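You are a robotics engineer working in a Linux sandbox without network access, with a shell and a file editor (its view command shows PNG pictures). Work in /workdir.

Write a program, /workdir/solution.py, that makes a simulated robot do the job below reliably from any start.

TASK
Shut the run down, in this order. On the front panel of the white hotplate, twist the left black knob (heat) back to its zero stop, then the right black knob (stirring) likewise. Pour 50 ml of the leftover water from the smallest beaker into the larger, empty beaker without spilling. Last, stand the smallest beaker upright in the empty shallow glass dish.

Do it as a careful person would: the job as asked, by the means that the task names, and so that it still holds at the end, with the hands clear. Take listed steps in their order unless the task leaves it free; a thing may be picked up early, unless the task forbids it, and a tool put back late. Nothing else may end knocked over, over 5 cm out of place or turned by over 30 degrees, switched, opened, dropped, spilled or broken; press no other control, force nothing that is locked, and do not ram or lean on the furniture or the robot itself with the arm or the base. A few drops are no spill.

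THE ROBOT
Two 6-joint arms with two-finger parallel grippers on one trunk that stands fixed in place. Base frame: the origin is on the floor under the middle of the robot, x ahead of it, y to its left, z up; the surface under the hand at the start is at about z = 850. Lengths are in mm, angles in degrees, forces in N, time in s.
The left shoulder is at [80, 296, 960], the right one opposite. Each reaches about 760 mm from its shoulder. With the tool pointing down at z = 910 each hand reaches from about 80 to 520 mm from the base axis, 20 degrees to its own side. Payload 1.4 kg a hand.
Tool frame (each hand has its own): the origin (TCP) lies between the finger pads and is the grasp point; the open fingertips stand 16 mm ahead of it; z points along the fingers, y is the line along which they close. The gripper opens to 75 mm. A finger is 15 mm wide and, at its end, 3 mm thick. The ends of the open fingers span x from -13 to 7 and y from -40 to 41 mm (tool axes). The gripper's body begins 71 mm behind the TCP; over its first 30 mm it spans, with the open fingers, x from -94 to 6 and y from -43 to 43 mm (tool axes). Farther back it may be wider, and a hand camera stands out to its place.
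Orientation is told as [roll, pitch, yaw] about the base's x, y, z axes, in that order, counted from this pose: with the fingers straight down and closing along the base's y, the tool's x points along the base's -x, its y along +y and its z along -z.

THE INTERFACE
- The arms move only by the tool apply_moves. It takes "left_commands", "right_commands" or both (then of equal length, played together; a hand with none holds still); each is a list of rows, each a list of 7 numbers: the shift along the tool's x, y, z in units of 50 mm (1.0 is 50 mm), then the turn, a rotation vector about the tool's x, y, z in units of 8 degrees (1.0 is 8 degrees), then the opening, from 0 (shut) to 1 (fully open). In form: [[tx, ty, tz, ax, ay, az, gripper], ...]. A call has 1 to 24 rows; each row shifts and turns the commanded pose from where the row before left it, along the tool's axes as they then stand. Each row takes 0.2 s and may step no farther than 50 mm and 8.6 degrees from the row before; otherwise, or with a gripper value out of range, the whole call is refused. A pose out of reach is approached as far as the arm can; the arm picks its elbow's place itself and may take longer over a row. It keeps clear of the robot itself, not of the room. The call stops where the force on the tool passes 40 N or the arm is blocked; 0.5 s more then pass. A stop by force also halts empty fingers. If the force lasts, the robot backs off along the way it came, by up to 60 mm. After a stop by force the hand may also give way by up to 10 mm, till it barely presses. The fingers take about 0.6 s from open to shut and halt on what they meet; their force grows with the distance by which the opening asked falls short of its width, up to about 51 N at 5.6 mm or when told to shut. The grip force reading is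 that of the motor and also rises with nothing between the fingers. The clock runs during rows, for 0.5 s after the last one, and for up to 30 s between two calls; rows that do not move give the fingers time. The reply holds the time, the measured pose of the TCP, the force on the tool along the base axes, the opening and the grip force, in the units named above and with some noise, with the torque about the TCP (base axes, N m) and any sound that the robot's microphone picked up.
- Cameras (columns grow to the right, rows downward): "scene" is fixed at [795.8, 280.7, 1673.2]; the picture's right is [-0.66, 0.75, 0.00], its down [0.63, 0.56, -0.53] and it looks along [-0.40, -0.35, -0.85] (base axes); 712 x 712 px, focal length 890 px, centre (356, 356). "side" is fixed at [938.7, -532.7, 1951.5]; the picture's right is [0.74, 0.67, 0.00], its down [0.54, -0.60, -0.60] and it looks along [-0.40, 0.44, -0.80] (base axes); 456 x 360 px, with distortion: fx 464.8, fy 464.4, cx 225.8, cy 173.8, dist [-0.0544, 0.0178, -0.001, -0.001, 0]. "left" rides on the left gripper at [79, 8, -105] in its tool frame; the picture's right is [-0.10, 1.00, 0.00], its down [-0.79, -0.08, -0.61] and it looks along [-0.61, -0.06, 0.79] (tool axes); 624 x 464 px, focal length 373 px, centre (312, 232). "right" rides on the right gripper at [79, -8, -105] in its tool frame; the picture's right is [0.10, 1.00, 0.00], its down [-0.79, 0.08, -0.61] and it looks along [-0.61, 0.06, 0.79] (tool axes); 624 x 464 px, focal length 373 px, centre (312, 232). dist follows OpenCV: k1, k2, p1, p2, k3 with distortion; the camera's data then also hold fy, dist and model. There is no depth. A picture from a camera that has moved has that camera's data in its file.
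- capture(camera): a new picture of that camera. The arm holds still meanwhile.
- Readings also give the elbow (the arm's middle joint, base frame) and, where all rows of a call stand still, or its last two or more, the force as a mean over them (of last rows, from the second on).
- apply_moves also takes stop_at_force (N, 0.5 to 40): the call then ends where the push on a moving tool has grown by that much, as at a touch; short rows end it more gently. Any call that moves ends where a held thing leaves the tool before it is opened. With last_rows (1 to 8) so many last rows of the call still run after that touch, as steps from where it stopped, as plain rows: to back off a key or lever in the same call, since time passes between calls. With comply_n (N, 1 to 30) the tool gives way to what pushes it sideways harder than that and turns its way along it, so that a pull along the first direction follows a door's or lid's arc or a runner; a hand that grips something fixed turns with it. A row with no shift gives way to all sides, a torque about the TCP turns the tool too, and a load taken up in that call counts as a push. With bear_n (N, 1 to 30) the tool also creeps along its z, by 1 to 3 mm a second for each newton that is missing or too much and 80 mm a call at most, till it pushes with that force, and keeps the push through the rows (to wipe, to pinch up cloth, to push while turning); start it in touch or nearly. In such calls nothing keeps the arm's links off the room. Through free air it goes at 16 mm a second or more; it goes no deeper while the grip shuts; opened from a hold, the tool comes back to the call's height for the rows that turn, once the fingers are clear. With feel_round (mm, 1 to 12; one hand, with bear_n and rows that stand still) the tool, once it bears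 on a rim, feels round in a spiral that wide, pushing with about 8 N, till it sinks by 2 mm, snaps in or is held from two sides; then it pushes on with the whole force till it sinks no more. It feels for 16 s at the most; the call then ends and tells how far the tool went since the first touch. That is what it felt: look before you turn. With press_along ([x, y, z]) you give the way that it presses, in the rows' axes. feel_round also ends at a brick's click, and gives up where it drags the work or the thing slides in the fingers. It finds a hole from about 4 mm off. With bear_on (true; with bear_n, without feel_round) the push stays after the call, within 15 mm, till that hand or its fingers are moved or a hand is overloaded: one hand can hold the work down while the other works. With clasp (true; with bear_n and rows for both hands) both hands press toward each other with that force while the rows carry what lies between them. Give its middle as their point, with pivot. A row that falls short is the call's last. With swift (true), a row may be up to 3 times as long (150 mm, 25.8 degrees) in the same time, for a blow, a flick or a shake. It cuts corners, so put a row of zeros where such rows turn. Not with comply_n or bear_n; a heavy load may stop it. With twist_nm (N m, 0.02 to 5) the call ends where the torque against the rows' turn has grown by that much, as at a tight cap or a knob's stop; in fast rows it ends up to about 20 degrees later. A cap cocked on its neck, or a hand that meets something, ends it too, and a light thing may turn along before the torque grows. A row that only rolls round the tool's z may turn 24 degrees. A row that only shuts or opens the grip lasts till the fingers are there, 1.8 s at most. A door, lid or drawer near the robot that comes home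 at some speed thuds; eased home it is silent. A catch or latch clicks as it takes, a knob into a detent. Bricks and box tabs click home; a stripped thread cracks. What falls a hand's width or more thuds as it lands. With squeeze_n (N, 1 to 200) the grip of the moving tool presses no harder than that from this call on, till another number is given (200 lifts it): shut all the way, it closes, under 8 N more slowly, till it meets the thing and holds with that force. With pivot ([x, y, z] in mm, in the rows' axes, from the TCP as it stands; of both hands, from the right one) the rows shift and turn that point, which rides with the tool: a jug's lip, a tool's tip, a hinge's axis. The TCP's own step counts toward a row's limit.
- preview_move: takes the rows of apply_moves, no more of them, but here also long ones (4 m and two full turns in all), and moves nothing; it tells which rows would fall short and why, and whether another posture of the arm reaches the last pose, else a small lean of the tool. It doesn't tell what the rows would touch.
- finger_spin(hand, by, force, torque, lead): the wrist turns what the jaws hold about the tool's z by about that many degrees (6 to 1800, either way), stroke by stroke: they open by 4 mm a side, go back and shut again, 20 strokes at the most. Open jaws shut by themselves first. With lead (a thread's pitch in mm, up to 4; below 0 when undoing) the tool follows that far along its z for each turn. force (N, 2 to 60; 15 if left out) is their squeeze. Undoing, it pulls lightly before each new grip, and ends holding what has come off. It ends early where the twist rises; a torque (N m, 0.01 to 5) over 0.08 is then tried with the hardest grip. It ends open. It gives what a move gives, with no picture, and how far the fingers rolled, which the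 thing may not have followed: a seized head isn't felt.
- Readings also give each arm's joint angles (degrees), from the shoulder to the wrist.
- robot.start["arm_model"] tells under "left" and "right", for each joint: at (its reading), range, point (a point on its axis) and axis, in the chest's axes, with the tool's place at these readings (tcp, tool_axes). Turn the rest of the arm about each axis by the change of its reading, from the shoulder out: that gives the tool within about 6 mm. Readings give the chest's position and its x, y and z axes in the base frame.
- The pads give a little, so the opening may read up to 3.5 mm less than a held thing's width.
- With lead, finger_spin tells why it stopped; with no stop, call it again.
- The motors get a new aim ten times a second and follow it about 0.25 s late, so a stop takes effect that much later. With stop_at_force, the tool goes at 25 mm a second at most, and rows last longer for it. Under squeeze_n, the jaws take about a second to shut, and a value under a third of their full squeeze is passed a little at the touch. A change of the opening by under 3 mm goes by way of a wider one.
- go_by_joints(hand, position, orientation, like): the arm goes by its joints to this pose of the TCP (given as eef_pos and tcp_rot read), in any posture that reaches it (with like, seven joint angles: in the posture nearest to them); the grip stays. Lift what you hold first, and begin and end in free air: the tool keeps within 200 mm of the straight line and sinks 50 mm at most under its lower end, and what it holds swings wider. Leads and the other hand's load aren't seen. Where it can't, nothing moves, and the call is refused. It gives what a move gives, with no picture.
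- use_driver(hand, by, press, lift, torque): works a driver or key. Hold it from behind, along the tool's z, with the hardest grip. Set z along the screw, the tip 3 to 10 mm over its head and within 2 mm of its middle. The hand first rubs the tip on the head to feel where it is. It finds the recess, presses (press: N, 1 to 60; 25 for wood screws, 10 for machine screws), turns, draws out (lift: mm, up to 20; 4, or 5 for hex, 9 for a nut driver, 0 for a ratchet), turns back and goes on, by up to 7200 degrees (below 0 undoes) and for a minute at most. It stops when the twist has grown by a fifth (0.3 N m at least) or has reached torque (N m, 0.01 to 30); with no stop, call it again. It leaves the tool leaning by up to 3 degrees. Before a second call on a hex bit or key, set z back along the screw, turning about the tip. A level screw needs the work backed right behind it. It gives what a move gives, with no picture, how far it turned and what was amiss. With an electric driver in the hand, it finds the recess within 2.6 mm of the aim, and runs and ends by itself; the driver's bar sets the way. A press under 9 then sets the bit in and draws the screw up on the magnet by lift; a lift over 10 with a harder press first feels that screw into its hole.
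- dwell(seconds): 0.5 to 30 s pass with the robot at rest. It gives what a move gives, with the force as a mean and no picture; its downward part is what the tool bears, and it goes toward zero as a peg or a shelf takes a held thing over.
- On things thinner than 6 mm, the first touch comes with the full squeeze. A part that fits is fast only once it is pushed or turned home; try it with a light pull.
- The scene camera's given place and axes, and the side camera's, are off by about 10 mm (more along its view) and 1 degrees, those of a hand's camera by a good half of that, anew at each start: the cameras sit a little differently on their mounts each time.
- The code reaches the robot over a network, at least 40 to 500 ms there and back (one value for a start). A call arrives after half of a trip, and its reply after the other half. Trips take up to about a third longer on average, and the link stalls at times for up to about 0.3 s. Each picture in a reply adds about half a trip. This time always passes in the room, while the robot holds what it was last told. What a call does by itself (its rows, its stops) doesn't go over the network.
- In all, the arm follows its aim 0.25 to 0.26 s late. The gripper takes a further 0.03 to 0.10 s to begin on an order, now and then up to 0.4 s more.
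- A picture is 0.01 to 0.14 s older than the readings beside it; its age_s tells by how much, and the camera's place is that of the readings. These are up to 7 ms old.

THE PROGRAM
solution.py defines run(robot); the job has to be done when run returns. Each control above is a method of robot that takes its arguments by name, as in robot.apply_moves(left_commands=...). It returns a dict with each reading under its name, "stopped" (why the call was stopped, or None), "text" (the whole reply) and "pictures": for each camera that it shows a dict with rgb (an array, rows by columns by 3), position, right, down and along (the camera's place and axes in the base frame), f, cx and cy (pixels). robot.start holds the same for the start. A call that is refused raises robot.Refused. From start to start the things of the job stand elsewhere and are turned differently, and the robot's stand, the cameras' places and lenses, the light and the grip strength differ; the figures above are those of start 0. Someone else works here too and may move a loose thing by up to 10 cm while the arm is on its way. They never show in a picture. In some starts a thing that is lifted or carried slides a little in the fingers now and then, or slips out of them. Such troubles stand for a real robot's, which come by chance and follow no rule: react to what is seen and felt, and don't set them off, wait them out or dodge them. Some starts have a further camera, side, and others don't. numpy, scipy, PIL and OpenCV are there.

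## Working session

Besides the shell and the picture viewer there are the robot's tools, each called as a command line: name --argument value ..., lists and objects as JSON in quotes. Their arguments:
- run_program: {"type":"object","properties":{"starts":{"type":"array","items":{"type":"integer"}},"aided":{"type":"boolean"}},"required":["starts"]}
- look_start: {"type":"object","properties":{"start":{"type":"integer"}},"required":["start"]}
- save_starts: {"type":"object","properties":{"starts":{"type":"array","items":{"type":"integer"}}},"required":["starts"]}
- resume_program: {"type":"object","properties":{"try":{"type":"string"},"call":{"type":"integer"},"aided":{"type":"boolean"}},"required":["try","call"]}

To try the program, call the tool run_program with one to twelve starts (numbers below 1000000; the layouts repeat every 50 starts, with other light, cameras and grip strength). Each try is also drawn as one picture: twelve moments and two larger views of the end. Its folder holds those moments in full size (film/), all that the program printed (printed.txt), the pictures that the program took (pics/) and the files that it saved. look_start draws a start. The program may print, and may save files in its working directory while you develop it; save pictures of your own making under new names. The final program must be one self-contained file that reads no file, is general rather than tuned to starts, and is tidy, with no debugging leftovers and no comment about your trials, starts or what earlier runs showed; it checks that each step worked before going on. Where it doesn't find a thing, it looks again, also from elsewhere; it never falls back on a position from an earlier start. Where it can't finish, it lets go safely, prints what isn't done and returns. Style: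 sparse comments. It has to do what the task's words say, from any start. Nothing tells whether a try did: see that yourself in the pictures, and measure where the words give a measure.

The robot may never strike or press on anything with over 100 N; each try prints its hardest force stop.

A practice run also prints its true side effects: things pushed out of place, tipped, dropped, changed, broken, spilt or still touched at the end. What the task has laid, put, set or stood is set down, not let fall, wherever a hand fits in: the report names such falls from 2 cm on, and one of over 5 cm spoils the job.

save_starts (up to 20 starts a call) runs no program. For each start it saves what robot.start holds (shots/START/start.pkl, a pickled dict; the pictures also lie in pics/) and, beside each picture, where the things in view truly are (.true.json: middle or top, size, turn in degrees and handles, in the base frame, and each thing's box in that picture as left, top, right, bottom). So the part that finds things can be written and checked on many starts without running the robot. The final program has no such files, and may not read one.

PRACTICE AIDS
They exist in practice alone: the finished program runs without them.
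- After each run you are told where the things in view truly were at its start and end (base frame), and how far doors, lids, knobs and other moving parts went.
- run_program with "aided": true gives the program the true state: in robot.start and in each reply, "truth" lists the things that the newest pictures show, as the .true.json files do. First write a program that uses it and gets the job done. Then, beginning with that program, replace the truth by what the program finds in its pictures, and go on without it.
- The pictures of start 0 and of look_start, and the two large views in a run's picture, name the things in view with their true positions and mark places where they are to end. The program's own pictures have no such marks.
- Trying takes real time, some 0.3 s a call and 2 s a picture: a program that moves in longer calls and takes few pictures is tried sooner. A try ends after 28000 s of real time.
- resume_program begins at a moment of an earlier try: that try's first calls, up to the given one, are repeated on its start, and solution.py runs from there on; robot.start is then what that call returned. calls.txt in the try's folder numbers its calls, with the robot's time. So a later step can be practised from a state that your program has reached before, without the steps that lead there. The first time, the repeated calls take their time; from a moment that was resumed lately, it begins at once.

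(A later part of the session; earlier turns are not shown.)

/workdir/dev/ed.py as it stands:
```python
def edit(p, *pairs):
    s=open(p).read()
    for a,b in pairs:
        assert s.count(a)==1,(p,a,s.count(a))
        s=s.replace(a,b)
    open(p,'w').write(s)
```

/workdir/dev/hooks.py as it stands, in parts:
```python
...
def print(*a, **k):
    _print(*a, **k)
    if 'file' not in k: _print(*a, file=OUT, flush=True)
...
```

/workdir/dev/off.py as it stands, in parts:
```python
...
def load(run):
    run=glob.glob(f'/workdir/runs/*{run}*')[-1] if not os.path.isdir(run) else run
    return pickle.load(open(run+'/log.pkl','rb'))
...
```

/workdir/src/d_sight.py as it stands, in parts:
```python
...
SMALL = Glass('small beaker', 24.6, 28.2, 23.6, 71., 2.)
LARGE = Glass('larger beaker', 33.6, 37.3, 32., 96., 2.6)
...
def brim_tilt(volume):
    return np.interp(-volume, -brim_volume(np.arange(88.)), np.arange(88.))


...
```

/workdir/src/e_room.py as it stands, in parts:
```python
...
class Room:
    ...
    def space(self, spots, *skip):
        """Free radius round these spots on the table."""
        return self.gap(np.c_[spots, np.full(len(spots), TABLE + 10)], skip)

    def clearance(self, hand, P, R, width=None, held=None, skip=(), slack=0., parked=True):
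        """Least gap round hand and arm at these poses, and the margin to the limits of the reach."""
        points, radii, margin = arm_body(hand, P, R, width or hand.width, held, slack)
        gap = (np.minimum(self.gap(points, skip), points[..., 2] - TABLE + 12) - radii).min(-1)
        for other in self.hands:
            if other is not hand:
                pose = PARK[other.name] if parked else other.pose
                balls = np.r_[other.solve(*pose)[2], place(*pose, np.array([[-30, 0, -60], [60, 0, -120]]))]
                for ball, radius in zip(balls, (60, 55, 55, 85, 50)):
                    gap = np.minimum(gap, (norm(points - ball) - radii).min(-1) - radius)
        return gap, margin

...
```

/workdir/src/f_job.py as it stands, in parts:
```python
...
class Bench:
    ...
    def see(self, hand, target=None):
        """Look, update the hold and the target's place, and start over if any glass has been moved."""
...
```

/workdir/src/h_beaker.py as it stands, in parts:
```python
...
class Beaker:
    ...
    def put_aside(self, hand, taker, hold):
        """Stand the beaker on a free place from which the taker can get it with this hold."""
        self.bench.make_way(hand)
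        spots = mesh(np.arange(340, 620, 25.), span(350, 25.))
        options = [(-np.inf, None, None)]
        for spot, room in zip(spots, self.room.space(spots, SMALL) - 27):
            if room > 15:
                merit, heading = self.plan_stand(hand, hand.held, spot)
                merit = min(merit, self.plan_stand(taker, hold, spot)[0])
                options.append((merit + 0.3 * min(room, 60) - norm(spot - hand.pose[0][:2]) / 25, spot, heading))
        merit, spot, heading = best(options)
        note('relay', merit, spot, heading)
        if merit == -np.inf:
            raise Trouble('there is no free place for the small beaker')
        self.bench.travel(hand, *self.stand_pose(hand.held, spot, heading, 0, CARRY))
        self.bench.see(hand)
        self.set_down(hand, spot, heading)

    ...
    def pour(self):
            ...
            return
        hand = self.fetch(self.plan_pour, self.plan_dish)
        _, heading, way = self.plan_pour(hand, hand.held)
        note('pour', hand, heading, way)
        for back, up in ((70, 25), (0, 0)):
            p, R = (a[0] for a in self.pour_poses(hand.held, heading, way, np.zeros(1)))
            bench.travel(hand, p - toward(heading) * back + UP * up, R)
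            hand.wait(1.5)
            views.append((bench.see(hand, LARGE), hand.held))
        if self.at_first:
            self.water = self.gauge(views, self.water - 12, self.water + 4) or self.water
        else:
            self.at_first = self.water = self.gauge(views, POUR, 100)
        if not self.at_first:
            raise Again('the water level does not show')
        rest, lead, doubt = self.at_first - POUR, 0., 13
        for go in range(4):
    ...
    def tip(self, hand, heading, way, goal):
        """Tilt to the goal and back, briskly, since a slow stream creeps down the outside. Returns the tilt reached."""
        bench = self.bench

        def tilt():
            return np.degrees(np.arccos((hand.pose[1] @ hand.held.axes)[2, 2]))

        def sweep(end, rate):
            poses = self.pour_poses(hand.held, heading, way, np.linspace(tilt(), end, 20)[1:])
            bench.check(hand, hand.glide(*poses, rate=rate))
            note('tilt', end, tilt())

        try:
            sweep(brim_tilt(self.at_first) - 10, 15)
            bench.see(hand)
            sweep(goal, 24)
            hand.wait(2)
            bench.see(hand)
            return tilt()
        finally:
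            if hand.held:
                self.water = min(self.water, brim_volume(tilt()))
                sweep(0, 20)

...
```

```bash
cd /workdir && cat src/g_knob.py dev/hooks.py dev/sum.sh dev/ed.py; ls runs | tail -20
```

```text
class Knobs:
    """Turns the hotplate's knobs to their stops, with a grip so light that it slips there."""

    def __init__(self, bench):
        self.bench, self.room = bench, bench.room

    @staticmethod
    def poses(panel, knob, lean, rolls, out=0.):
        """Tool poses with the fingertips beside the knob, leaning off its axis toward the camera's side."""
        R = panel.axes @ DOWN_POSE @ turn(UP, rolls) @ turn(Y, -lean)
        height = 3.5 + 8.5 * np.sin(np.radians(lean)) + 8.4 * np.cos(np.radians(lean)) + out
        return panel.origin + panel.axes @ [0, KNOB_SIDE[knob], height] - R @ [-2.5, 0, 8], R

    def plan(self, knob, angle):
        """Hand, lean, first roll and length of a stroke toward this angle that is free and in reach."""
        rolls, options = span(110, 5.), []
        for hand in self.bench.hands:
            for lean in np.arange(0, 41, 5.):
                gap, margin = np.min([self.room.clearance(hand, *self.poses(self.room.panel, knob, lean, rolls, out), 40,
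                                                          skip=[Panel]) for out in (0, 30)], 0)
                merit = np.minimum(gap, 22) + np.minimum(margin, 14) - 0.3 * lean - 0.06 * abs(rolls)
                merit[(gap < 7) | (margin < 3)] = -np.inf
                for strokes in range(1, 6):
                    steps = int(np.ceil(angle / strokes / 5))
                    options += [(merit[i - steps:i + 1].min() - 7 * strokes, hand, lean, rolls[i], angle / strokes)
                                for i in range(steps, len(rolls))]
        merit, *stroke = max(options, key=lambda option: option[0])
        if merit == -np.inf:
            raise Trouble(f'the {knob} knob is out of reach')
        return stroke

    def read(self, knob):
        """The knob's angle off its stop, as seen from in front of the panel."""
        bench, room = self.bench, self.room
        hand = bench.hands[0]
        bench.make_way(hand)
        for off, back, up in ((0, 110, 80), (-25, 110, 100), (10, 80, 110)):
            heading = room.panel.heading + off
            p, R = room.panel.origin - toward(heading) * back + UP * up, aim(heading, 56)
            bench.travel(hand, p - toward(heading) * 2 * max(12 - hand.solve(p, R)[1], 0), R, skip=[Panel])
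            view = bench.see(hand)
            panel = room.panel.nearby(view)
            note('panel', panel)
            if not panel:
                bench.lost = True
                raise Again('the hotplate does not show where it was')
            room.panel = panel
            angle = panel.read_knob(view, knob)
            note('knob', knob, angle)
            if angle is not None:
                return angle
        raise Trouble(f'the pointer of the {knob} knob does not show')

    def stroke(self, knob, hand, lean, roll, length):
        """Grip the knob, turn it toward zero and let go. False if it was not held."""
        bench, panel = self.bench, self.room.panel
        bench.make_way(hand)
        bench.travel(hand, *self.poses(panel, knob, lean, roll, 30), skip=[Panel])
        hand.jaws(40)
        for out in (15, 0):
            found = self.room.panel.nearby(bench.see(hand))
            note('panel', found)
            if not found and out:
                raise Again('the panel does not show from close by')
            panel = found or panel
            bench.creep(hand, *self.poses(panel, knob, lean, roll, out), speed=40)
        hand.jaws(0, 12)
        note('gripped', hand.width)
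        rolls = roll - np.linspace(0, length, 25)[1:]
        turned = 16 < hand.width < 28 and hand.glide(*self.poses(panel, knob, lean, rolls), rate=25, learn=0)
        hand.jaws(40)
        p, R = hand.pose
        hand.line(p + panel.axes[:, 2] * 30, R, speed=50)
        hand.jaws(OPEN)
        return turned

    def zero(self, knob):
        angle = self.read(knob)
        for _ in range(9):
            hand, lean, roll, length = self.plan(knob, max(angle, 5) + 14)
            note('stroke', hand, lean, roll, length)
            past_stop = self.stroke(knob, hand, lean, roll, length) and length > angle + 6
            angle = self.read(knob)
            if past_stop and angle < 7:
                return
        raise Trouble(f'the {knob} knob does not go to its stop')


import pickle, traceback
LOG = []
np.set_printoptions(precision=1, suppress=True, linewidth=200)
TAG = ['']
OUT = open('trace.txt', 'w')
def P(*a): print(*a, file=OUT, flush=True)
_print = print
def print(*a, **k):
    _print(*a, **k)
    if 'file' not in k: _print(*a, file=OUT, flush=True)
_look, _capture, _send = Hand.look, Hand.capture, Hand.send
TRUTH = {}
NAMES = {SMALL: 'small beaker', LARGE: 'medium beaker', DISH: 'petri dish'}
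class Spy:
    def __init__(self, robot):
        self._r = robot; self.start = robot.start; self.Refused = robot.Refused; self.n = 0; self.clock = 0
        self.note(robot.start)
    def note(self, r):
        for t in r.get('truth') or []:
            old = TRUTH.get(t['name'])
            if old and t['name'] in ('medium beaker', 'petri dish', 'small beaker') and norm(np.subtract(old['centre'], t['centre'])) > 3 and (t['name'] != 'small beaker' or max(old['centre'][2], t['centre'][2]) < 888):
                P('  TRUTH MOVED', t['name'], old['centre'], t['centre'], 'call', self.n)
            TRUTH[t['name']] = t
        self.clock = r.get('clock', self.clock)
        self.last = r
        for p in (r.get('pictures') or {}).values(): self.pic = p
        snd = [l for l in r['text'].split('\n') if 'sound' in l or 'heard' in l]
        if snd: P('  SOUND', self.n, snd)
        return r
    def __getattr__(self, k):
        f = getattr(self._r, k)
        def g(**kw):
            self.n += 1
            return self.note(f(**kw))
        return g
def capture(self):
    v = _capture(self)
    LOG.append(dict(tag=TAG[0], cam=self.name, pic=self.robot.pic, q=self.q, width=self.width, p=self.pose[0], truth=dict(TRUTH), call=self.robot.n, clock=self.robot.clock))
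    v.index = len(LOG) - 1
    return v
def look(self):
    before = self.camera
    v = _look(self)
    LOG[v.index].update(C=v.C, M=v.M, tool=v.tool, sure=v.sure, free=np.packbits(v.free > 0.5), mount=self.mount, error=self.error.copy())
    if self.held: LOG[v.index].update(held=(self.held.dip, self.held.offset, self.held.roll), free_hand=np.packbits(v.in_hand.free > 0.5))
    P(f'[{v.index}] c{self.robot.n} t{self.robot.clock:.0f} look {self.name} sure {v.sure} score {getattr(v, "lattice_score", 0):.0f} jump', self.camera[0] - before[0], rotvec(self.camera[1] @ before[1].T), 'tcp', v.tool[0])
    return v
def send(self, poses, **kw):
    ok = _send(self, poses, **kw)
    if not ok: print('  STOP', self.name, self.robot.n, self.robot.last['stopped'], [l for l in self.robot.last['text'].split('\n') if 'reach' in l], self.pose[0], self.force)
    P(f'      c{self.robot.n} t{self.robot.clock:.1f} {self.name} rows {len(poses)} p', self.pose[0], 'qerr', np.round(self.goal - self.q, 1), 'bias', self.bias, 'way', self.way.astype(int), 'F', self.force, 'w', self.width)
    return ok
Hand.look, Hand.capture, Hand.send = look, capture, send
def extra(robot, cam, tag=''):
    LOG.append(dict(tag=tag, cam=cam, pic=robot.capture(camera=cam)['pictures'][cam], truth=dict(TRUTH)))
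def save(robot, **more):
    pickle.dump(dict(start=robot.start, log=LOG, **more), open('log.pkl', 'wb'))
def tr(name): return TRUTH.get(name, {})
def fmt(x):
    if isinstance(x, Hold): return f'Hold({x.dip:.1f},{x.roll:.0f},{x.offset})'
    if isinstance(x, (float, np.floating)): return f'{x:.2f}'
    return getattr(x, 'name', x)
def note(kind, *a):
    if kind in ('survey', 'track', 'search'):
        g, spot, c, seen = a[:4]
        t = tr(NAMES[g]).get('centre')
        if seen > 0.05 or a[4:] == (True,): P(f'  {kind} {g.name} {spot} c {c:.2f} seen {seen:.2f}', '' if t is None else f'err {spot - t[:2]}', 'TARGET' if a[4:] == (True,) else '')
    elif kind == 'panel':
        p = a[0]; t = tr('heat knob').get('pivot')
        P('  panel', None if p is None else (p.origin, round(float(p.heading), 1), None if t is None else p.origin - t + [0, 23, 0]), round(Panel.last_score, 2))
    elif kind == 'knob':
        P('  knob', *map(fmt, a), f'ridge {Panel.last_ridge:.2f}', 'true', tr('heat knob').get('now'), tr('stirring speed knob').get('now'))
    elif kind == 'hold':
        hold, fit, hand, view = a; p, R = hand.pose; t = tr('small beaker')
        c = p + R @ (hold.foot + hold.axes[:, 2] * 35.5)
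        LOG[view.index]['refit'] = hold.dip, hold.offset, hold.roll
        P('  hold', fmt(hold), fmt(fit), 'centre', c, 'tilt', fmt(np.degrees(np.arccos((R @ hold.axes)[2, 2]))), *(('err', c - t['centre'], 'true tilt', t.get('tilt')) if t else ()))
    elif kind == 'scene':
        LOG.append(dict(tag='watch', cam='scene', pic=dict(rgb=a[0].rgb), C=a[0].C, M=a[0].M, f=a[0].f, free=np.packbits(a[0].free > 0.5), truth=dict(TRUTH), spots={g.name: s for g, s in a[1].items()}))
        OUT.write(f'[{len(LOG) - 1}] scene\n')
    elif kind == 'rest':
        if a[0] > 1.5: P('  rest', fmt(a[0]))
    elif kind == 'refit':
        if a[3] > a[1] + 0.06: P('  refit', *map(fmt, a))
    elif kind == 'level':
        lv, sc = a; pk = [i for i in range(len(sc)) if sc[i] == sc[max(i - 6, 0):i + 7].max()]
        P('  level', [(round(float((lv[i] - FLOOR) * ML_PER_MM), 1), round(float(sc[i]), 2)) for i in sorted(pk, key=lambda i: -sc[i])[:4]])
    else:
        P('  ' + kind, *map(fmt, a))
_run = run
def run(robot):
    robot = Spy(robot)
    try: main(robot)
    except Exception: print(traceback.format_exc())
    save(robot)
main = _run
#!/bin/bash
# summary of a batch's traces
for d in /workdir/runs/$1*; do echo "== $(basename $d)"; grep -E "^  (pour |pick|relay|poured|STOP|SOUND|TRUTH MOVED (med|pet))|Traceback|Error" $d/trace.txt | cut -c1-110 | tr -s ' ' | tr '\n' ';'; echo; done
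def edit(p, *pairs):
    s=open(p).read()
    for a,b in pairs:
        assert s.count(a)==1,(p,a,s.count(a))
        s=s.replace(a,b)
    open(p,'w').write(s)
017_start186
017_start30
017_start53
017_start62
017_start70
017_start77
017_start9
018_start127
018_start26
018_start35
018_start53
018_start77
018_start9
019_start77
020_start127
020_start26
020_start35
020_start53
020_start77
020_start9
```

View /workdir/start0/pics/000_scene.png

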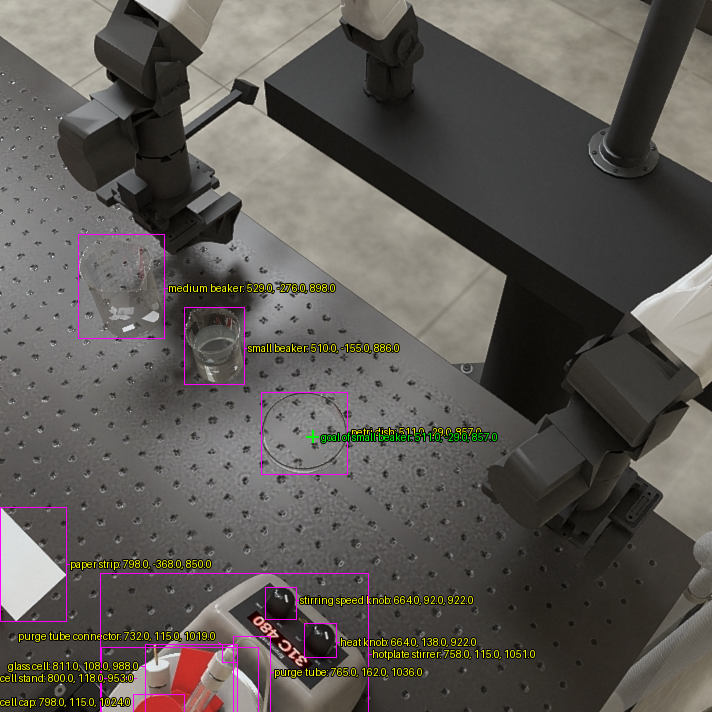

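```bash
cd /workdir && ls shots | tr '\n' ' '; ls shots/0 shots/0/pics; python - <<'E'
import json,glob
for s in list(range(0,40)):
    fs=glob.glob(f'/workdir/shots/{s}/pics/*scene.true.json')
    if not fs: continue
    t=json.load(open(fs[0]))
    t=t if isinstance(t,list) else t.get('things',t)
    d={x['name']:x for x in t}
    print(s,[ (k[:6],[round(v) for v in d[k]['centre'][:2]],d[k].get('turn')) for k in ('hotplate stirrer','heat knob','stirring speed knob','paper strip','small beaker','medium beaker','petri dish') if k in d])
E
```

```text
0 1 10 11 12 13 14 15 16 17 18 19 2 20 21 22 23 24 25 26 27 28 29 3 30 31 32 33 34 35 36 37 38 39 4 5 6 7 8 9 shots/0:
pics
start.pkl

shots/0/pics:
000_left.json
000_left.png
000_left.true.json
000_right.json
000_right.png
000_right.true.json
000_scene.json
000_scene.png
000_scene.true.json
000_side.json
000_side.png
000_side.true.json
0 [('hotpla', [758, 115], None), ('heat k', [664, 138], None), ('stirri', [664, 92], None), ('paper ', [798, -368], None), ('small ', [510, -155], None), ('medium', [529, -276], None), ('petri ', [511, -29], None)]
1 [('heat k', [714, 138], None), ('stirri', [714, 92], None), ('small ', [572, -84], None), ('medium', [612, -279], None), ('petri ', [467, 102], None)]
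2 [('hotpla', [708, 165], None), ('heat k', [614, 188], None), ('stirri', [614, 142], None), ('paper ', [748, -318], None), ('small ', [445, -19], None), ('medium', [494, -251], None), ('petri ', [464, 204], None)]
3 [('hotpla', [708, 165], None), ('heat k', [614, 188], None), ('stirri', [614, 142], None), ('paper ', [748, -318], None), ('small ', [406, -36], None), ('medium', [455, -207], None), ('petri ', [418, 245], None)]
4 [('hotpla', [708, 215], None), ('heat k', [614, 238], None), ('stirri', [614, 192], None), ('paper ', [748, -268], None), ('small ', [515, 14], None), ('medium', [501, -197], None), ('petri ', [384, 56], None)]
5 [('hotpla', [808, 165], None), ('heat k', [714, 188], None), ('stirri', [714, 142], None), ('small ', [544, -1], None), ('medium', [613, -159], None), ('petri ', [514, 202], None)]
6 [('hotpla', [808, 165], None), ('heat k', [714, 188], None), ('stirri', [714, 142], None), ('small ', [530, -64], None), ('medium', [594, -173], None), ('petri ', [459, 72], None)]
7 [('hotpla', [758, 165], None), ('heat k', [664, 188], None), ('stirri', [664, 142], None), ('small ', [480, -76], None), ('medium', [512, -248], None), ('petri ', [535, 172], None)]
8 [('hotpla', [808, 215], None), ('heat k', [714, 238], None), ('stirri', [714, 192], None), ('small ', [659, 74], None), ('medium', [613, -181], None), ('petri ', [579, 282], None)]
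9 [('hotpla', [808, 165], None), ('heat k', [714, 188], None), ('stirri', [714, 142], None), ('small ', [525, -80], None), ('medium', [513, -177], None), ('petri ', [601, 151], None)]
10 [('hotpla', [708, 165], None), ('heat k', [614, 188], None), ('stirri', [614, 142], None), ('paper ', [748, -318], None), ('small ', [466, -24], None), ('medium', [450, -207], None), ('petri ', [524, 192], None)]
11 [('hotpla', [758, 115], None), ('heat k', [664, 138], None), ('stirri', [664, 92], None), ('paper ', [798, -368], None), ('small ', [527, 32], None), ('medium', [536, -228], None), ('petri ', [477, -80], None)]
12 [('hotpla', [758, 215], None), ('heat k', [664, 238], None), ('stirri', [664, 192], None), ('paper ', [798, -268], None), ('small ', [590, 171], None), ('medium', [481, -78], None), ('petri ', [418, 180], None)]
13 [('hotpla', [758, 115], None), ('heat k', [664, 138], None), ('stirri', [664, 92], None), ('paper ', [798, -368], None), ('small ', [556, -86], None), ('medium', [599, -244], None), ('petri ', [398, 67], None)]
14 [('heat k', [714, 138], None), ('stirri', [714, 92], None), ('small ', [520, -74], None), ('medium', [621, -208], None), ('petri ', [514, 144], None)]
15 [('hotpla', [808, 215], None), ('heat k', [714, 238], None), ('stirri', [714, 192], None), ('small ', [579, 17], None), ('medium', [513, -96], None), ('petri ', [463, 194], None)]
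16 [('hotpla', [758, 115], None), ('heat k', [664, 138], None), ('stirri', [664, 92], None), ('paper ', [798, -368], None), ('small ', [543, -57], None), ('medium', [471, -155], None), ('petri ', [548, 53], None)]
17 [('hotpla', [708, 165], None), ('heat k', [614, 188], None), ('stirri', [614, 142], None), ('paper ', [748, -318], None), ('small ', [522, -1], None), ('medium', [484, -94], None), ('petri ', [418, 83], None)]
18 [('hotpla', [758, 165], None), ('heat k', [664, 188], None), ('stirri', [664, 142], None), ('paper ', [798, -318], None), ('small ', [570, 131], None), ('medium', [472, -91], None), ('petri ', [420, 50], None)]
19 [('hotpla', [758, 165], None), ('heat k', [664, 188], None), ('stirri', [664, 142], None), ('paper ', [798, -318], None), ('small ', [590, 119], None), ('medium', [574, -264], None), ('petri ', [392, 201], None)]
20 [('hotpla', [808, 165], None), ('heat k', [714, 188], None), ('stirri', [714, 142], None), ('small ', [617, 112], None), ('medium', [599, -110], None), ('petri ', [473, 210], None)]
21 [('hotpla', [758, 115], None), ('heat k', [664, 138], None), ('stirri', [664, 92], None), ('paper ', [798, -368], None), ('small ', [511, -22], None), ('medium', [556, -265], None), ('petri ', [382, -46], None)]
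22 [('hotpla', [758, 165], None), ('heat k', [664, 188], None), ('stirri', [664, 142], None), ('paper ', [798, -318], None), ('small ', [579, -85], None), ('medium', [524, -194], None), ('petri ', [411, -31], None)]
23 [('hotpla', [758, 115], None), ('heat k', [664, 138], None), ('stirri', [664, 92], None), ('paper ', [798, -368], None), ('small ', [488, -153], None), ('medium', [536, -287], None), ('petri ', [427, 33], None)]
24 [('hotpla', [808, 165], None), ('heat k', [714, 188], None), ('stirri', [714, 142], None), ('small ', [594, -46], None), ('medium', [584, -215], None), ('petri ', [579, 93], None)]
25 [('hotpla', [708, 165], None), ('heat k', [614, 188], None), ('stirri', [614, 142], None), ('paper ', [748, -318], None), ('small ', [469, -56], None), ('medium', [431, -197], None), ('petri ', [368, 91], None)]
26 [('hotpla', [758, 115], None), ('heat k', [664, 138], None), ('stirri', [664, 92], None), ('paper ', [798, -368], None), ('small ', [494, -144], None), ('medium', [586, -41], None), ('petri ', [444, 18], None)]
27 [('hotpla', [808, 215], None), ('heat k', [714, 238], None), ('stirri', [714, 192], None), ('small ', [631, 107], None), ('medium', [638, -50], None), ('petri ', [440, 116], None)]
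28 [('hotpla', [758, 115], None), ('heat k', [664, 138], None), ('stirri', [664, 92], None), ('small ', [573, 80], None), ('medium', [513, -280], None), ('petri ', [461, -33], None)]
29 [('hotpla', [808, 165], None), ('heat k', [714, 188], None), ('stirri', [714, 142], None), ('small ', [640, 16], None), ('medium', [565, -127], None), ('petri ', [565, 190], None)]
30 [('hotpla', [758, 115], None), ('heat k', [664, 138], None), ('stirri', [664, 92], None), ('paper ', [798, -368], None), ('small ', [481, -50], None), ('medium', [512, -187], None), ('petri ', [578, 89], None)]
31 [('hotpla', [758, 165], None), ('heat k', [664, 188], None), ('stirri', [664, 142], None), ('paper ', [798, -318], None), ('small ', [462, 0], None), ('medium', [556, -139], None), ('petri ', [466, 126], None)]
32 [('hotpla', [808, 165], None), ('heat k', [714, 188], None), ('stirri', [714, 142], None), ('small ', [603, 24], None), ('medium', [598, -247], None), ('petri ', [439, 201], None)]
33 [('hotpla', [808, 165], None), ('heat k', [714, 188], None), ('stirri', [714, 142], None), ('small ', [566, 114], None), ('medium', [556, -144], None), ('petri ', [519, -9], None)]
34 [('hotpla', [758, 165], None), ('heat k', [664, 188], None), ('stirri', [664, 142], None), ('paper ', [798, -318], None), ('small ', [552, -20], None), ('medium', [489, -129], None), ('petri ', [446, 12], None)]
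35 [('hotpla', [808, 165], None), ('heat k', [714, 188], None), ('stirri', [714, 142], None), ('small ', [631, -36], None), ('medium', [535, -99], None), ('petri ', [589, 225], None)]
36 [('hotpla', [758, 115], None), ('heat k', [664, 138], None), ('stirri', [664, 92], None), ('paper ', [798, -368], None), ('small ', [579, 67], None), ('medium', [486, -186], None), ('petri ', [460, 54], None)]
37 [('hotpla', [758, 115], None), ('heat k', [664, 138], None), ('stirri', [664, 92], None), ('small ', [583, 73], None), ('medium', [518, -237], None), ('petri ', [414, 18], None)]
38 [('hotpla', [758, 165], None), ('heat k', [664, 188], None), ('stirri', [664, 142], None), ('paper ', [798, -318], None), ('small ', [503, -15], None), ('medium', [585, -168], None), ('petri ', [417, 132], None)]
39 [('hotpla', [758, 165], None), ('heat k', [664, 188], None), ('stirri', [664, 142], None), ('paper ', [798, -318], None), ('small ', [503, -122], None), ('medium', [594, -216], None), ('petri ', [448, 42], None)]
```

```bash
cd /workdir && cat dev/large.py; python dev/large.py 020 | head -80; python dev/large.py 017 | head -80
```

```text
import re,glob,sys,numpy as np
np.set_printoptions(precision=1,suppress=True,linewidth=200)
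arr=lambda s:np.array(s.split(),float)
for f in sorted(sum([glob.glob(f'runs/{a}*/trace.txt') for a in sys.argv[1:]],[])):
    T=open(f).read().split('\n'); out=[]; on=False; H=[]; sv=None
    for l in T:
        m=re.match(r'  survey larger.*err \[(.*)\]',l)
        if m and not on: sv=arr(m[1])
        if l.startswith('  pour '): on=True
        if on:
            m=re.match(r'  hold.*err \[(.*)\]',l)
            if m: H.append(arr(m[1])[:2])
            m=re.match(r'  track larger.* c (\S+) seen (\S+) err \[(.*)\]',l)
            if m: out.append((float(m[1]),float(m[2]),arr(m[3])))
            if 'poured' in l or 'Starting' in l: break
    if H and sv is not None:
        h=np.median(H,0); print(f[5:-10].ljust(13),'survey %.0f'%np.linalg.norm(sv-h),*['| %.2f %.2f e%2.0f'%(c,s,np.linalg.norm(e-h)) for c,s,e in out])
020_start127  survey 5 | 0.30 0.48 e12 | 0.18 0.46 e18
020_start26   survey 4 | 0.45 0.57 e 4 | 0.42 0.53 e 2 | 0.59 0.76 e 2 | 0.67 0.69 e 4 | 0.46 0.56 e 4
020_start35   survey 4 | 0.43 0.53 e 2 | 0.18 0.57 e 2
020_start53   survey 2 | 0.53 0.63 e 1 | 0.60 0.58 e 0 | 0.69 0.73 e 2 | 0.66 0.62 e 3 | 0.58 0.56 e 1
020_start77   survey 4 | 0.43 0.52 e 3 | 0.34 0.59 e 2 | 0.58 0.79 e 1 | 0.62 0.74 e 1 | 0.45 0.63 e 3
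020_start9    survey 2 | 0.52 0.71 e 4 | 0.46 0.61 e 3 | 0.60 0.69 e 3 | 0.63 0.57 e 2 | 0.44 0.63 e 3
017_start18   survey 2 | 0.46 0.45 e 2 | 0.28 0.55 e 2 | 0.55 0.67 e 1 | 0.58 0.74 e 2 | 0.38 0.53 e10
017_start186  survey 2 | 0.55 0.74 e 4 | 0.56 0.70 e 1 | 0.65 0.66 e 4 | 0.67 0.50 e 3 | 0.62 0.70 e 1
017_start30   survey 3 | 0.55 0.72 e 3 | 0.55 0.63 e 2 | 0.64 0.68 e 2 | 0.66 0.61 e 2 | 0.50 0.62 e 3
017_start53   survey 3 | 0.56 0.60 e 6 | 0.32 0.64 e 4 | 0.56 0.70 e 2 | 0.59 0.66 e 4 | 0.36 0.64 e 4
017_start62   survey 2 | 0.52 0.72 e 1 | 0.37 0.60 e 0 | 0.48 0.83 e 2 | 0.55 0.71 e 3 | 0.25 0.69 e 6
017_start70   survey 4
017_start77   survey 2 | 0.44 0.57 e 2 | 0.33 0.39 e 7 | 0.36 0.56 e 1 | 0.41 0.59 e 2 | 0.37 0.42 e12
017_start9    survey 1 | 0.35 0.54 e 1 | 0.31 0.49 e 5 | 0.43 0.71 e 1 | 0.61 0.65 e 3 | 0.30 0.53 e 3
```

```bash
cd /workdir && python - <<'E'
import sys; sys.path.insert(0,'dev')
from ed import edit
edit('src/e_room.py',('''    def clearance(self, hand, P, R, width=None''','''    def inland(self, spots):
        """How far these spots lie from the table's front and left edges."""
        ahead, left = (spots - self.panel.origin[:2]).T
        return np.minimum(ahead + 330, 230 - left)

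    def clearance(self, hand, P, R, width=None'''))
edit('src/h_beaker.py',
('''        for spot, room in zip(spots, self.room.space(spots, SMALL) - 27):''',
 '''        for spot, room in zip(spots, np.minimum(self.room.space(spots, SMALL) - 27, self.room.inland(spots) - 50)):'''),
('''            views.append((bench.see(hand, LARGE), hand.held))''','''            views.append((bench.see(hand), hand.held))'''),
('''            sweep(brim_tilt(self.at_first) - 10, 15)
            bench.see(hand)''','''            sweep(brim_tilt(self.at_first) - 10, 15)
            bench.see(hand, LARGE)'''))
E
./build.sh hooks; cat dev/plan6.py
```

```text
exec(open('dev/plan.py').read().split("if __name__")[0])
for s in map(int,sys.argv[1:]) if sys.argv[1:] else range(40):
    b=setup(s); B=Beaker(b); B.at_first=B.water=68; out=[]
    tilts=np.linspace(0,brim_tilt(18.)+5,7)
    for way0 in (35,45,55,65,75):
      bestm=(-99,)
      for h in b.hands:
        for H,_ in HOLDS[:2]:
          for way in (way0,-way0):
            for off in span(70,10.):
                heading=bearing(b.room.spot[LARGE]-h.kin.foot[:2])+off
                poses=B.pour_poses(H,heading,way,tilts)
                g0=b.room.clearance(h,*poses,54,None,[SMALL])[0].min()
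                g,m=b.room.clearance(h,*poses,54,H,[SMALL,LARGE])
                if g0>6 and g.min()>3: bestm=max(bestm,(round(float(m.min()),0),h.name[0],H.dip,way,off,int(m.argmin())))
      out.append('%4.0f %s%d %3d/%3d@%d'%bestm if len(bestm)>1 else '   -   ')
    print('%2d'%s,b.room.spot[LARGE].astype(int),[int(norm(b.room.spot[LARGE]-h.kin.foot[:2])) for h in b.hands],*out,sep=' | ')
```

run_program --starts '[9]' --aided true

```text
start 9: the program ran to its end; ended at 317 s after 210 calls; force stops 0; side effects: none; picture: runs/021_start9/film.png
truly, at the start (base frame, mm): heat knob middle [714.0, 188.0, 922.0], turned to 90.0 degrees (shut 0.0, open 280.0); stirring speed knob middle [714.0, 142.0, 922.0], turned to 90.0 degrees (shut 0.0, open 280.0); small beaker middle [525.0, -80.0, 886.0], turned 12.0 degrees; medium beaker middle [513.0, -177.0, 898.0], turned -78.0 degrees; petri dish middle [601.0, 151.0, 857.0], turned -36.0 degrees; purge tube connector middle [782.0, 165.0, 1019.0], turned -90.0 degrees; hotplate stirrer middle [808.0, 165.0, 1051.0], turned -90.0 degrees
truly, at the end (base frame, mm): heat knob middle [714.0, 188.0, 922.0], turned to 0.0 degrees (shut 0.0, open 280.0); stirring speed knob middle [714.0, 142.0, 922.0], turned to -0.0 degrees (shut 0.0, open 280.0); small beaker middle [597.0, 154.0, 890.0], turned 103.0 degrees; medium beaker middle [513.0, -177.0, 898.0], turned -78.0 degrees; petri dish middle [601.0, 151.0, 857.0], turned -36.0 degrees; red crocodile clip middle [671.0, -471.0, 855.0], turned 0.0 degrees
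truly, parts that move: heat knob turns from 0 (shut) to 280 (open) degrees: 90 at the start, -0 to 90.2 on the way, 0 at the end; stirring speed knob turns from 0 (shut) to 280 (open) degrees: 90 at the start, -0 to 90 on the way, -0 at the end; boss head clamp slides from -40 (shut) to 60 (open) mm: -20 at the start, -20 to -20 on the way, -20 at the end; clamp thumb screw turns from 0 (shut) to 180 (open) degrees: 0 at the start, 0 to 0 on the way, 0 at the end
Done, with about 49 ml poured.
```

```bash
cd /workdir && bash dev/sum.sh 021
```

```text
== 021_start9
 pick 92.88 right Hold(41.0,0,[ 6. 0. -40.]) -40.37; pour right 34.41 45; poured 37.22 4.88; poured 48.83 4.58; relay 62.35 [515. -25.] 31.14; pick 108.00 left Hold(41.0,0,[ 6. 0. -40.]) -35.43;
```

run_program --starts '[58,69,120,79,55,64]' --aided true

```text
start 58: the program ran to its end; ended at 357 s after 199 calls; force stops 0; side effects: none; picture: runs/022_start58/film.png
truly, at the start (base frame, mm): heat knob middle [714.0, 238.0, 922.0], turned to 90.0 degrees (shut 0.0, open 280.0); stirring speed knob middle [714.0, 192.0, 922.0], turned to 90.0 degrees (shut 0.0, open 280.0); small beaker middle [659.0, 74.0, 886.0], turned 132.0 degrees; medium beaker middle [613.0, -181.0, 898.0], turned 125.0 degrees; petri dish middle [579.0, 282.0, 857.0], turned 53.0 degrees; red crocodile clip middle [671.0, -421.0, 855.0], turned 0.0 degrees; purge tube connector middle [782.0, 215.0, 1019.0], turned -90.0 degrees; hotplate stirrer middle [808.0, 215.0, 1051.0], turned -90.0 degrees; purge tube middle [815.0, 262.0, 1036.0]
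truly, at the end (base frame, mm): heat knob middle [714.0, 238.0, 922.0], turned to 0.0 degrees (shut 0.0, open 280.0); stirring speed knob middle [714.0, 192.0, 922.0], turned to 0.0 degrees (shut 0.0, open 280.0); small beaker middle [581.0, 281.0, 890.0], turned 160.0 degrees; medium beaker middle [613.0, -181.0, 898.0], turned 125.0 degrees; petri dish middle [579.0, 282.0, 857.0], turned 53.0 degrees; red crocodile clip middle [671.0, -421.0, 855.0], turned 0.0 degrees
truly, parts that move: heat knob turns from 0 (shut) to 280 (open) degrees: 90 at the start, -0 to 90 on the way, 0 at the end; stirring speed knob turns from 0 (shut) to 280 (open) degrees: 90 at the start, -0 to 90 on the way, 0 at the end; boss head clamp slides from -40 (shut) to 60 (open) mm: -20 at the start, -20 to -20 on the way, -20 at the end; clamp thumb screw turns from 0 (shut) to 180 (open) degrees: 0 at the start, 0 to 0 on the way, 0 at the end
Done, with about 51 ml poured.

start 69: the program ran to its end; ended at 337 s after 171 calls; force stops 0; side effects: none; picture: runs/022_start69/film.png
truly, at the start (base frame, mm): heat knob middle [664.0, 188.0, 922.0], turned to 90.0 degrees (shut 0.0, open 280.0); stirring speed knob middle [664.0, 142.0, 922.0], turned to 90.0 degrees (shut 0.0, open 280.0); small beaker middle [590.0, 119.0, 886.0], turned -156.0 degrees; medium beaker middle [574.0, -264.0, 898.0], turned -111.0 degrees; petri dish middle [392.0, 201.0, 857.0], turned 158.0 degrees; purge tube connector middle [732.0, 165.0, 1019.0], turned -90.0 degrees; hotplate stirrer middle [758.0, 165.0, 1051.0], turned -90.0 degrees; paper strip middle [798.0, -318.0, 850.0], its own corners [[768.0, -46.0, 850.0], [769.0, -590.0, 850.0], [827.0, -590.0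, 850.0], [826.0, -46.0, 850.0]], 100% lying open; purge tube middle [765.0, 212.0, 1036.0]; cell stand middle [800.0, 168.0, 953.0], turned -90.0 degrees; vent tube middle [802.0, 248.0, 1028.0]; glass cell middle [811.0, 158.0, 988.0], turned -90.0 degrees; cell cap middle [798.0, 165.0, 1024.0], turned -90.0 degrees
truly, at the end (base frame, mm): heat knob middle [664.0, 188.0, 922.0], turned to -0.0 degrees (shut 0.0, open 280.0); stirring speed knob middle [664.0, 142.0, 922.0], turned to -0.0 degrees (shut 0.0, open 280.0); small beaker middle [391.0, 203.0, 890.0], turned -92.0 degrees; medium beaker middle [574.0, -264.0, 898.0], turned -111.0 degrees; petri dish middle [393.0, 202.0, 857.0], turned 158.0 degrees; red crocodile clip middle [621.0, -471.0, 855.0], turned 0.0 degrees; purge tube connector middle [732.0, 165.0, 1019.0], turned -90.0 degrees; purge tube middle [765.0, 212.0, 1036.0]
truly, parts that move: heat knob turns from 0 (shut) to 280 (open) degrees: 90 at the start, -0 to 90 on the way, -0 at the end; stirring speed knob turns from 0 (shut) to 280 (open) degrees: 90 at the start, -0 to 90 on the way, -0 at the end; boss head clamp slides from -40 (shut) to 60 (open) mm: -20 at the start, -20 to -20 on the way, -20 at the end; clamp thumb screw turns from 0 (shut) to 180 (open) degrees: 0 at the start, 0 to 0 on the way, 0 at the end
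Done, with about 51 ml poured.

start 120: the program ran to its end; ended at 311 s after 185 calls; force stops 0; side effects: none; picture: runs/022_start120/film.png
truly, at the start (base frame, mm): heat knob middle [714.0, 188.0, 922.0], turned to 90.0 degrees (shut 0.0, open 280.0); stirring speed knob middle [714.0, 142.0, 922.0], turned to 90.0 degrees (shut 0.0, open 280.0); small beaker middle [617.0, 112.0, 886.0], turned 24.0 degrees; medium beaker middle [599.0, -110.0, 898.0], turned -52.0 degrees; petri dish middle [473.0, 210.0, 857.0], turned -132.0 degrees; purge tube connector middle [782.0, 165.0, 1019.0], turned -90.0 degrees; hotplate stirrer middle [808.0, 165.0, 1051.0], turned -90.0 degrees
truly, at the end (base frame, mm): heat knob middle [714.0, 188.0, 922.0], turned to 0.1 degrees (shut 0.0, open 280.0); stirring speed knob middle [714.0, 142.0, 922.0], turned to 0.1 degrees (shut 0.0, open 280.0); small beaker middle [470.0, 206.0, 890.0], turned 43.0 degrees; medium beaker middle [599.0, -110.0, 898.0], turned -52.0 degrees; petri dish middle [473.0, 210.0, 857.0], turned -132.0 degrees; red crocodile clip middle [671.0, -471.0, 855.0], turned 0.0 degrees
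truly, parts that move: heat knob turns from 0 (shut) to 280 (open) degrees: 90 at the start, -0 to 90.1 on the way, 0.1 at the end; stirring speed knob turns from 0 (shut) to 280 (open) degrees: 90 at the start, -0 to 90 on the way, 0.1 at the end; boss head clamp slides from -40 (shut) to 60 (open) mm: -20 at the start, -20 to -20 on the way, -20 at the end; clamp thumb screw turns from 0 (shut) to 180 (open) degrees: 0 at the start, 0 to 0 on the way, 0 at the end
Done, with about 51 ml poured.

start 79: the program ran to its end; ended at 368 s after 190 calls; force stops 0; side effects: none; picture: runs/022_start79/film.png
truly, at the start (base frame, mm): heat knob middle [714.0, 188.0, 922.0], turned to 90.0 degrees (shut 0.0, open 280.0); stirring speed knob middle [714.0, 142.0, 922.0], turned to 90.0 degrees (shut 0.0, open 280.0); small beaker middle [640.0, 16.0, 886.0], turned -14.0 degrees; medium beaker middle [565.0, -127.0, 898.0], turned -174.0 degrees; petri dish middle [565.0, 190.0, 857.0], turned -74.0 degrees; purge tube connector middle [782.0, 165.0, 1019.0], turned -90.0 degrees; hotplate stirrer middle [808.0, 165.0, 1051.0], turned -90.0 degrees
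truly, at the end (base frame, mm): heat knob middle [714.0, 188.0, 922.0], turned to 0.0 degrees (shut 0.0, open 280.0); stirring speed knob middle [714.0, 142.0, 922.0], turned to -0.0 degrees (shut 0.0, open 280.0); small beaker middle [566.0, 190.0, 890.0], turned 0.0 degrees; medium beaker middle [508.0, -92.0, 898.0], turned -173.0 degrees; petri dish middle [566.0, 190.0, 857.0], turned -74.0 degrees; red crocodile clip middle [671.0, -471.0, 855.0], turned 0.0 degrees
truly, parts that move: heat knob turns from 0 (shut) to 280 (open) degrees: 90 at the start, -0 to 90 on the way, 0 at the end; stirring speed knob turns from 0 (shut) to 280 (open) degrees: 90 at the start, -0 to 90 on the way, -0 at the end; boss head clamp slides from -40 (shut) to 60 (open) mm: -20 at the start, -20 to -20 on the way, -20 at the end; clamp thumb screw turns from 0 (shut) to 180 (open) degrees: 0 at the start, 0 to 0 on the way, 0 at the end
Starting the step over: the larger beaker seems to have been moved.
Done, with about 50 ml poured.

start 55: the program ran to its end; ended at 256 s after 163 calls; force stops 0; side effects: none; picture: runs/022_start55/film.png
truly, at the start (base frame, mm): heat knob middle [714.0, 188.0, 922.0], turned to 90.0 degrees (shut 0.0, open 280.0); stirring speed knob middle [714.0, 142.0, 922.0], turned to 90.0 degrees (shut 0.0, open 280.0); small beaker middle [544.0, -1.0, 886.0], turned 129.0 degrees; medium beaker middle [613.0, -159.0, 898.0], turned 103.0 degrees; petri dish middle [514.0, 202.0, 857.0], turned 110.0 degrees; red crocodile clip middle [671.0, -471.0, 855.0], turned 0.0 degrees; purge tube connector middle [782.0, 165.0, 1019.0], turned -90.0 degrees; hotplate stirrer middle [808.0, 165.0, 1051.0], turned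 -90.0 degrees
truly, at the end (base frame, mm): heat knob middle [714.0, 188.0, 922.0], turned to 0.0 degrees (shut 0.0, open 280.0); stirring speed knob middle [714.0, 142.0, 922.0], turned to -0.0 degrees (shut 0.0, open 280.0); small beaker middle [510.0, 200.0, 890.0], turned 145.0 degrees; medium beaker middle [613.0, -159.0, 898.0], turned 103.0 degrees; petri dish middle [514.0, 202.0, 857.0], turned 109.0 degrees; red crocodile clip middle [671.0, -471.0, 855.0], turned 0.0 degrees
truly, parts that move: heat knob turns from 0 (shut) to 280 (open) degrees: 90 at the start, -0 to 90 on the way, 0 at the end; stirring speed knob turns from 0 (shut) to 280 (open) degrees: 90 at the start, -0 to 90 on the way, -0 at the end; boss head clamp slides from -40 (shut) to 60 (open) mm: -20 at the start, -20 to -20 on the way, -20 at the end; clamp thumb screw turns from 0 (shut) to 180 (open) degrees: 0 at the start, 0 to 0 on the way, 0 at the end
Done, with about 49 ml poured.

start 64: the program ran to its end; ended at 360 s after 185 calls; force stops 0; side effects: none; picture: runs/022_start64/film.png
truly, at the start (base frame, mm): heat knob middle [714.0, 138.0, 922.0], turned to 90.0 degrees (shut 0.0, open 280.0); stirring speed knob middle [714.0, 92.0, 922.0], turned to 90.0 degrees (shut 0.0, open 280.0); small beaker middle [520.0, -74.0, 886.0], turned -70.0 degrees; medium beaker middle [621.0, -208.0, 898.0], turned 72.0 degrees; petri dish middle [514.0, 144.0, 857.0], turned -162.0 degrees; red crocodile clip middle [671.0, -521.0, 855.0], turned 0.0 degrees
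truly, at the end (base frame, mm): heat knob middle [714.0, 138.0, 922.0], turned to 0.0 degrees (shut 0.0, open 280.0); stirring speed knob middle [714.0, 92.0, 922.0], turned to -0.0 degrees (shut 0.0, open 280.0); small beaker middle [520.0, 142.0, 890.0], turned -54.0 degrees; medium beaker middle [621.0, -208.0, 898.0], turned 72.0 degrees; petri dish middle [517.0, 146.0, 857.0], turned -162.0 degrees
truly, parts that move: heat knob turns from 0 (shut) to 280 (open) degrees: 90 at the start, -0 to 90 on the way, 0 at the end; stirring speed knob turns from 0 (shut) to 280 (open) degrees: 90 at the start, -0 to 90 on the way, -0 at the end; boss head clamp slides from -40 (shut) to 60 (open) mm: -20 at the start, -20 to -20 on the way, -20 at the end; clamp thumb screw turns from 0 (shut) to 180 (open) degrees: 0 at the start, 0 to 0 on the way, 0 at the end
Done, with about 50 ml poured.
```

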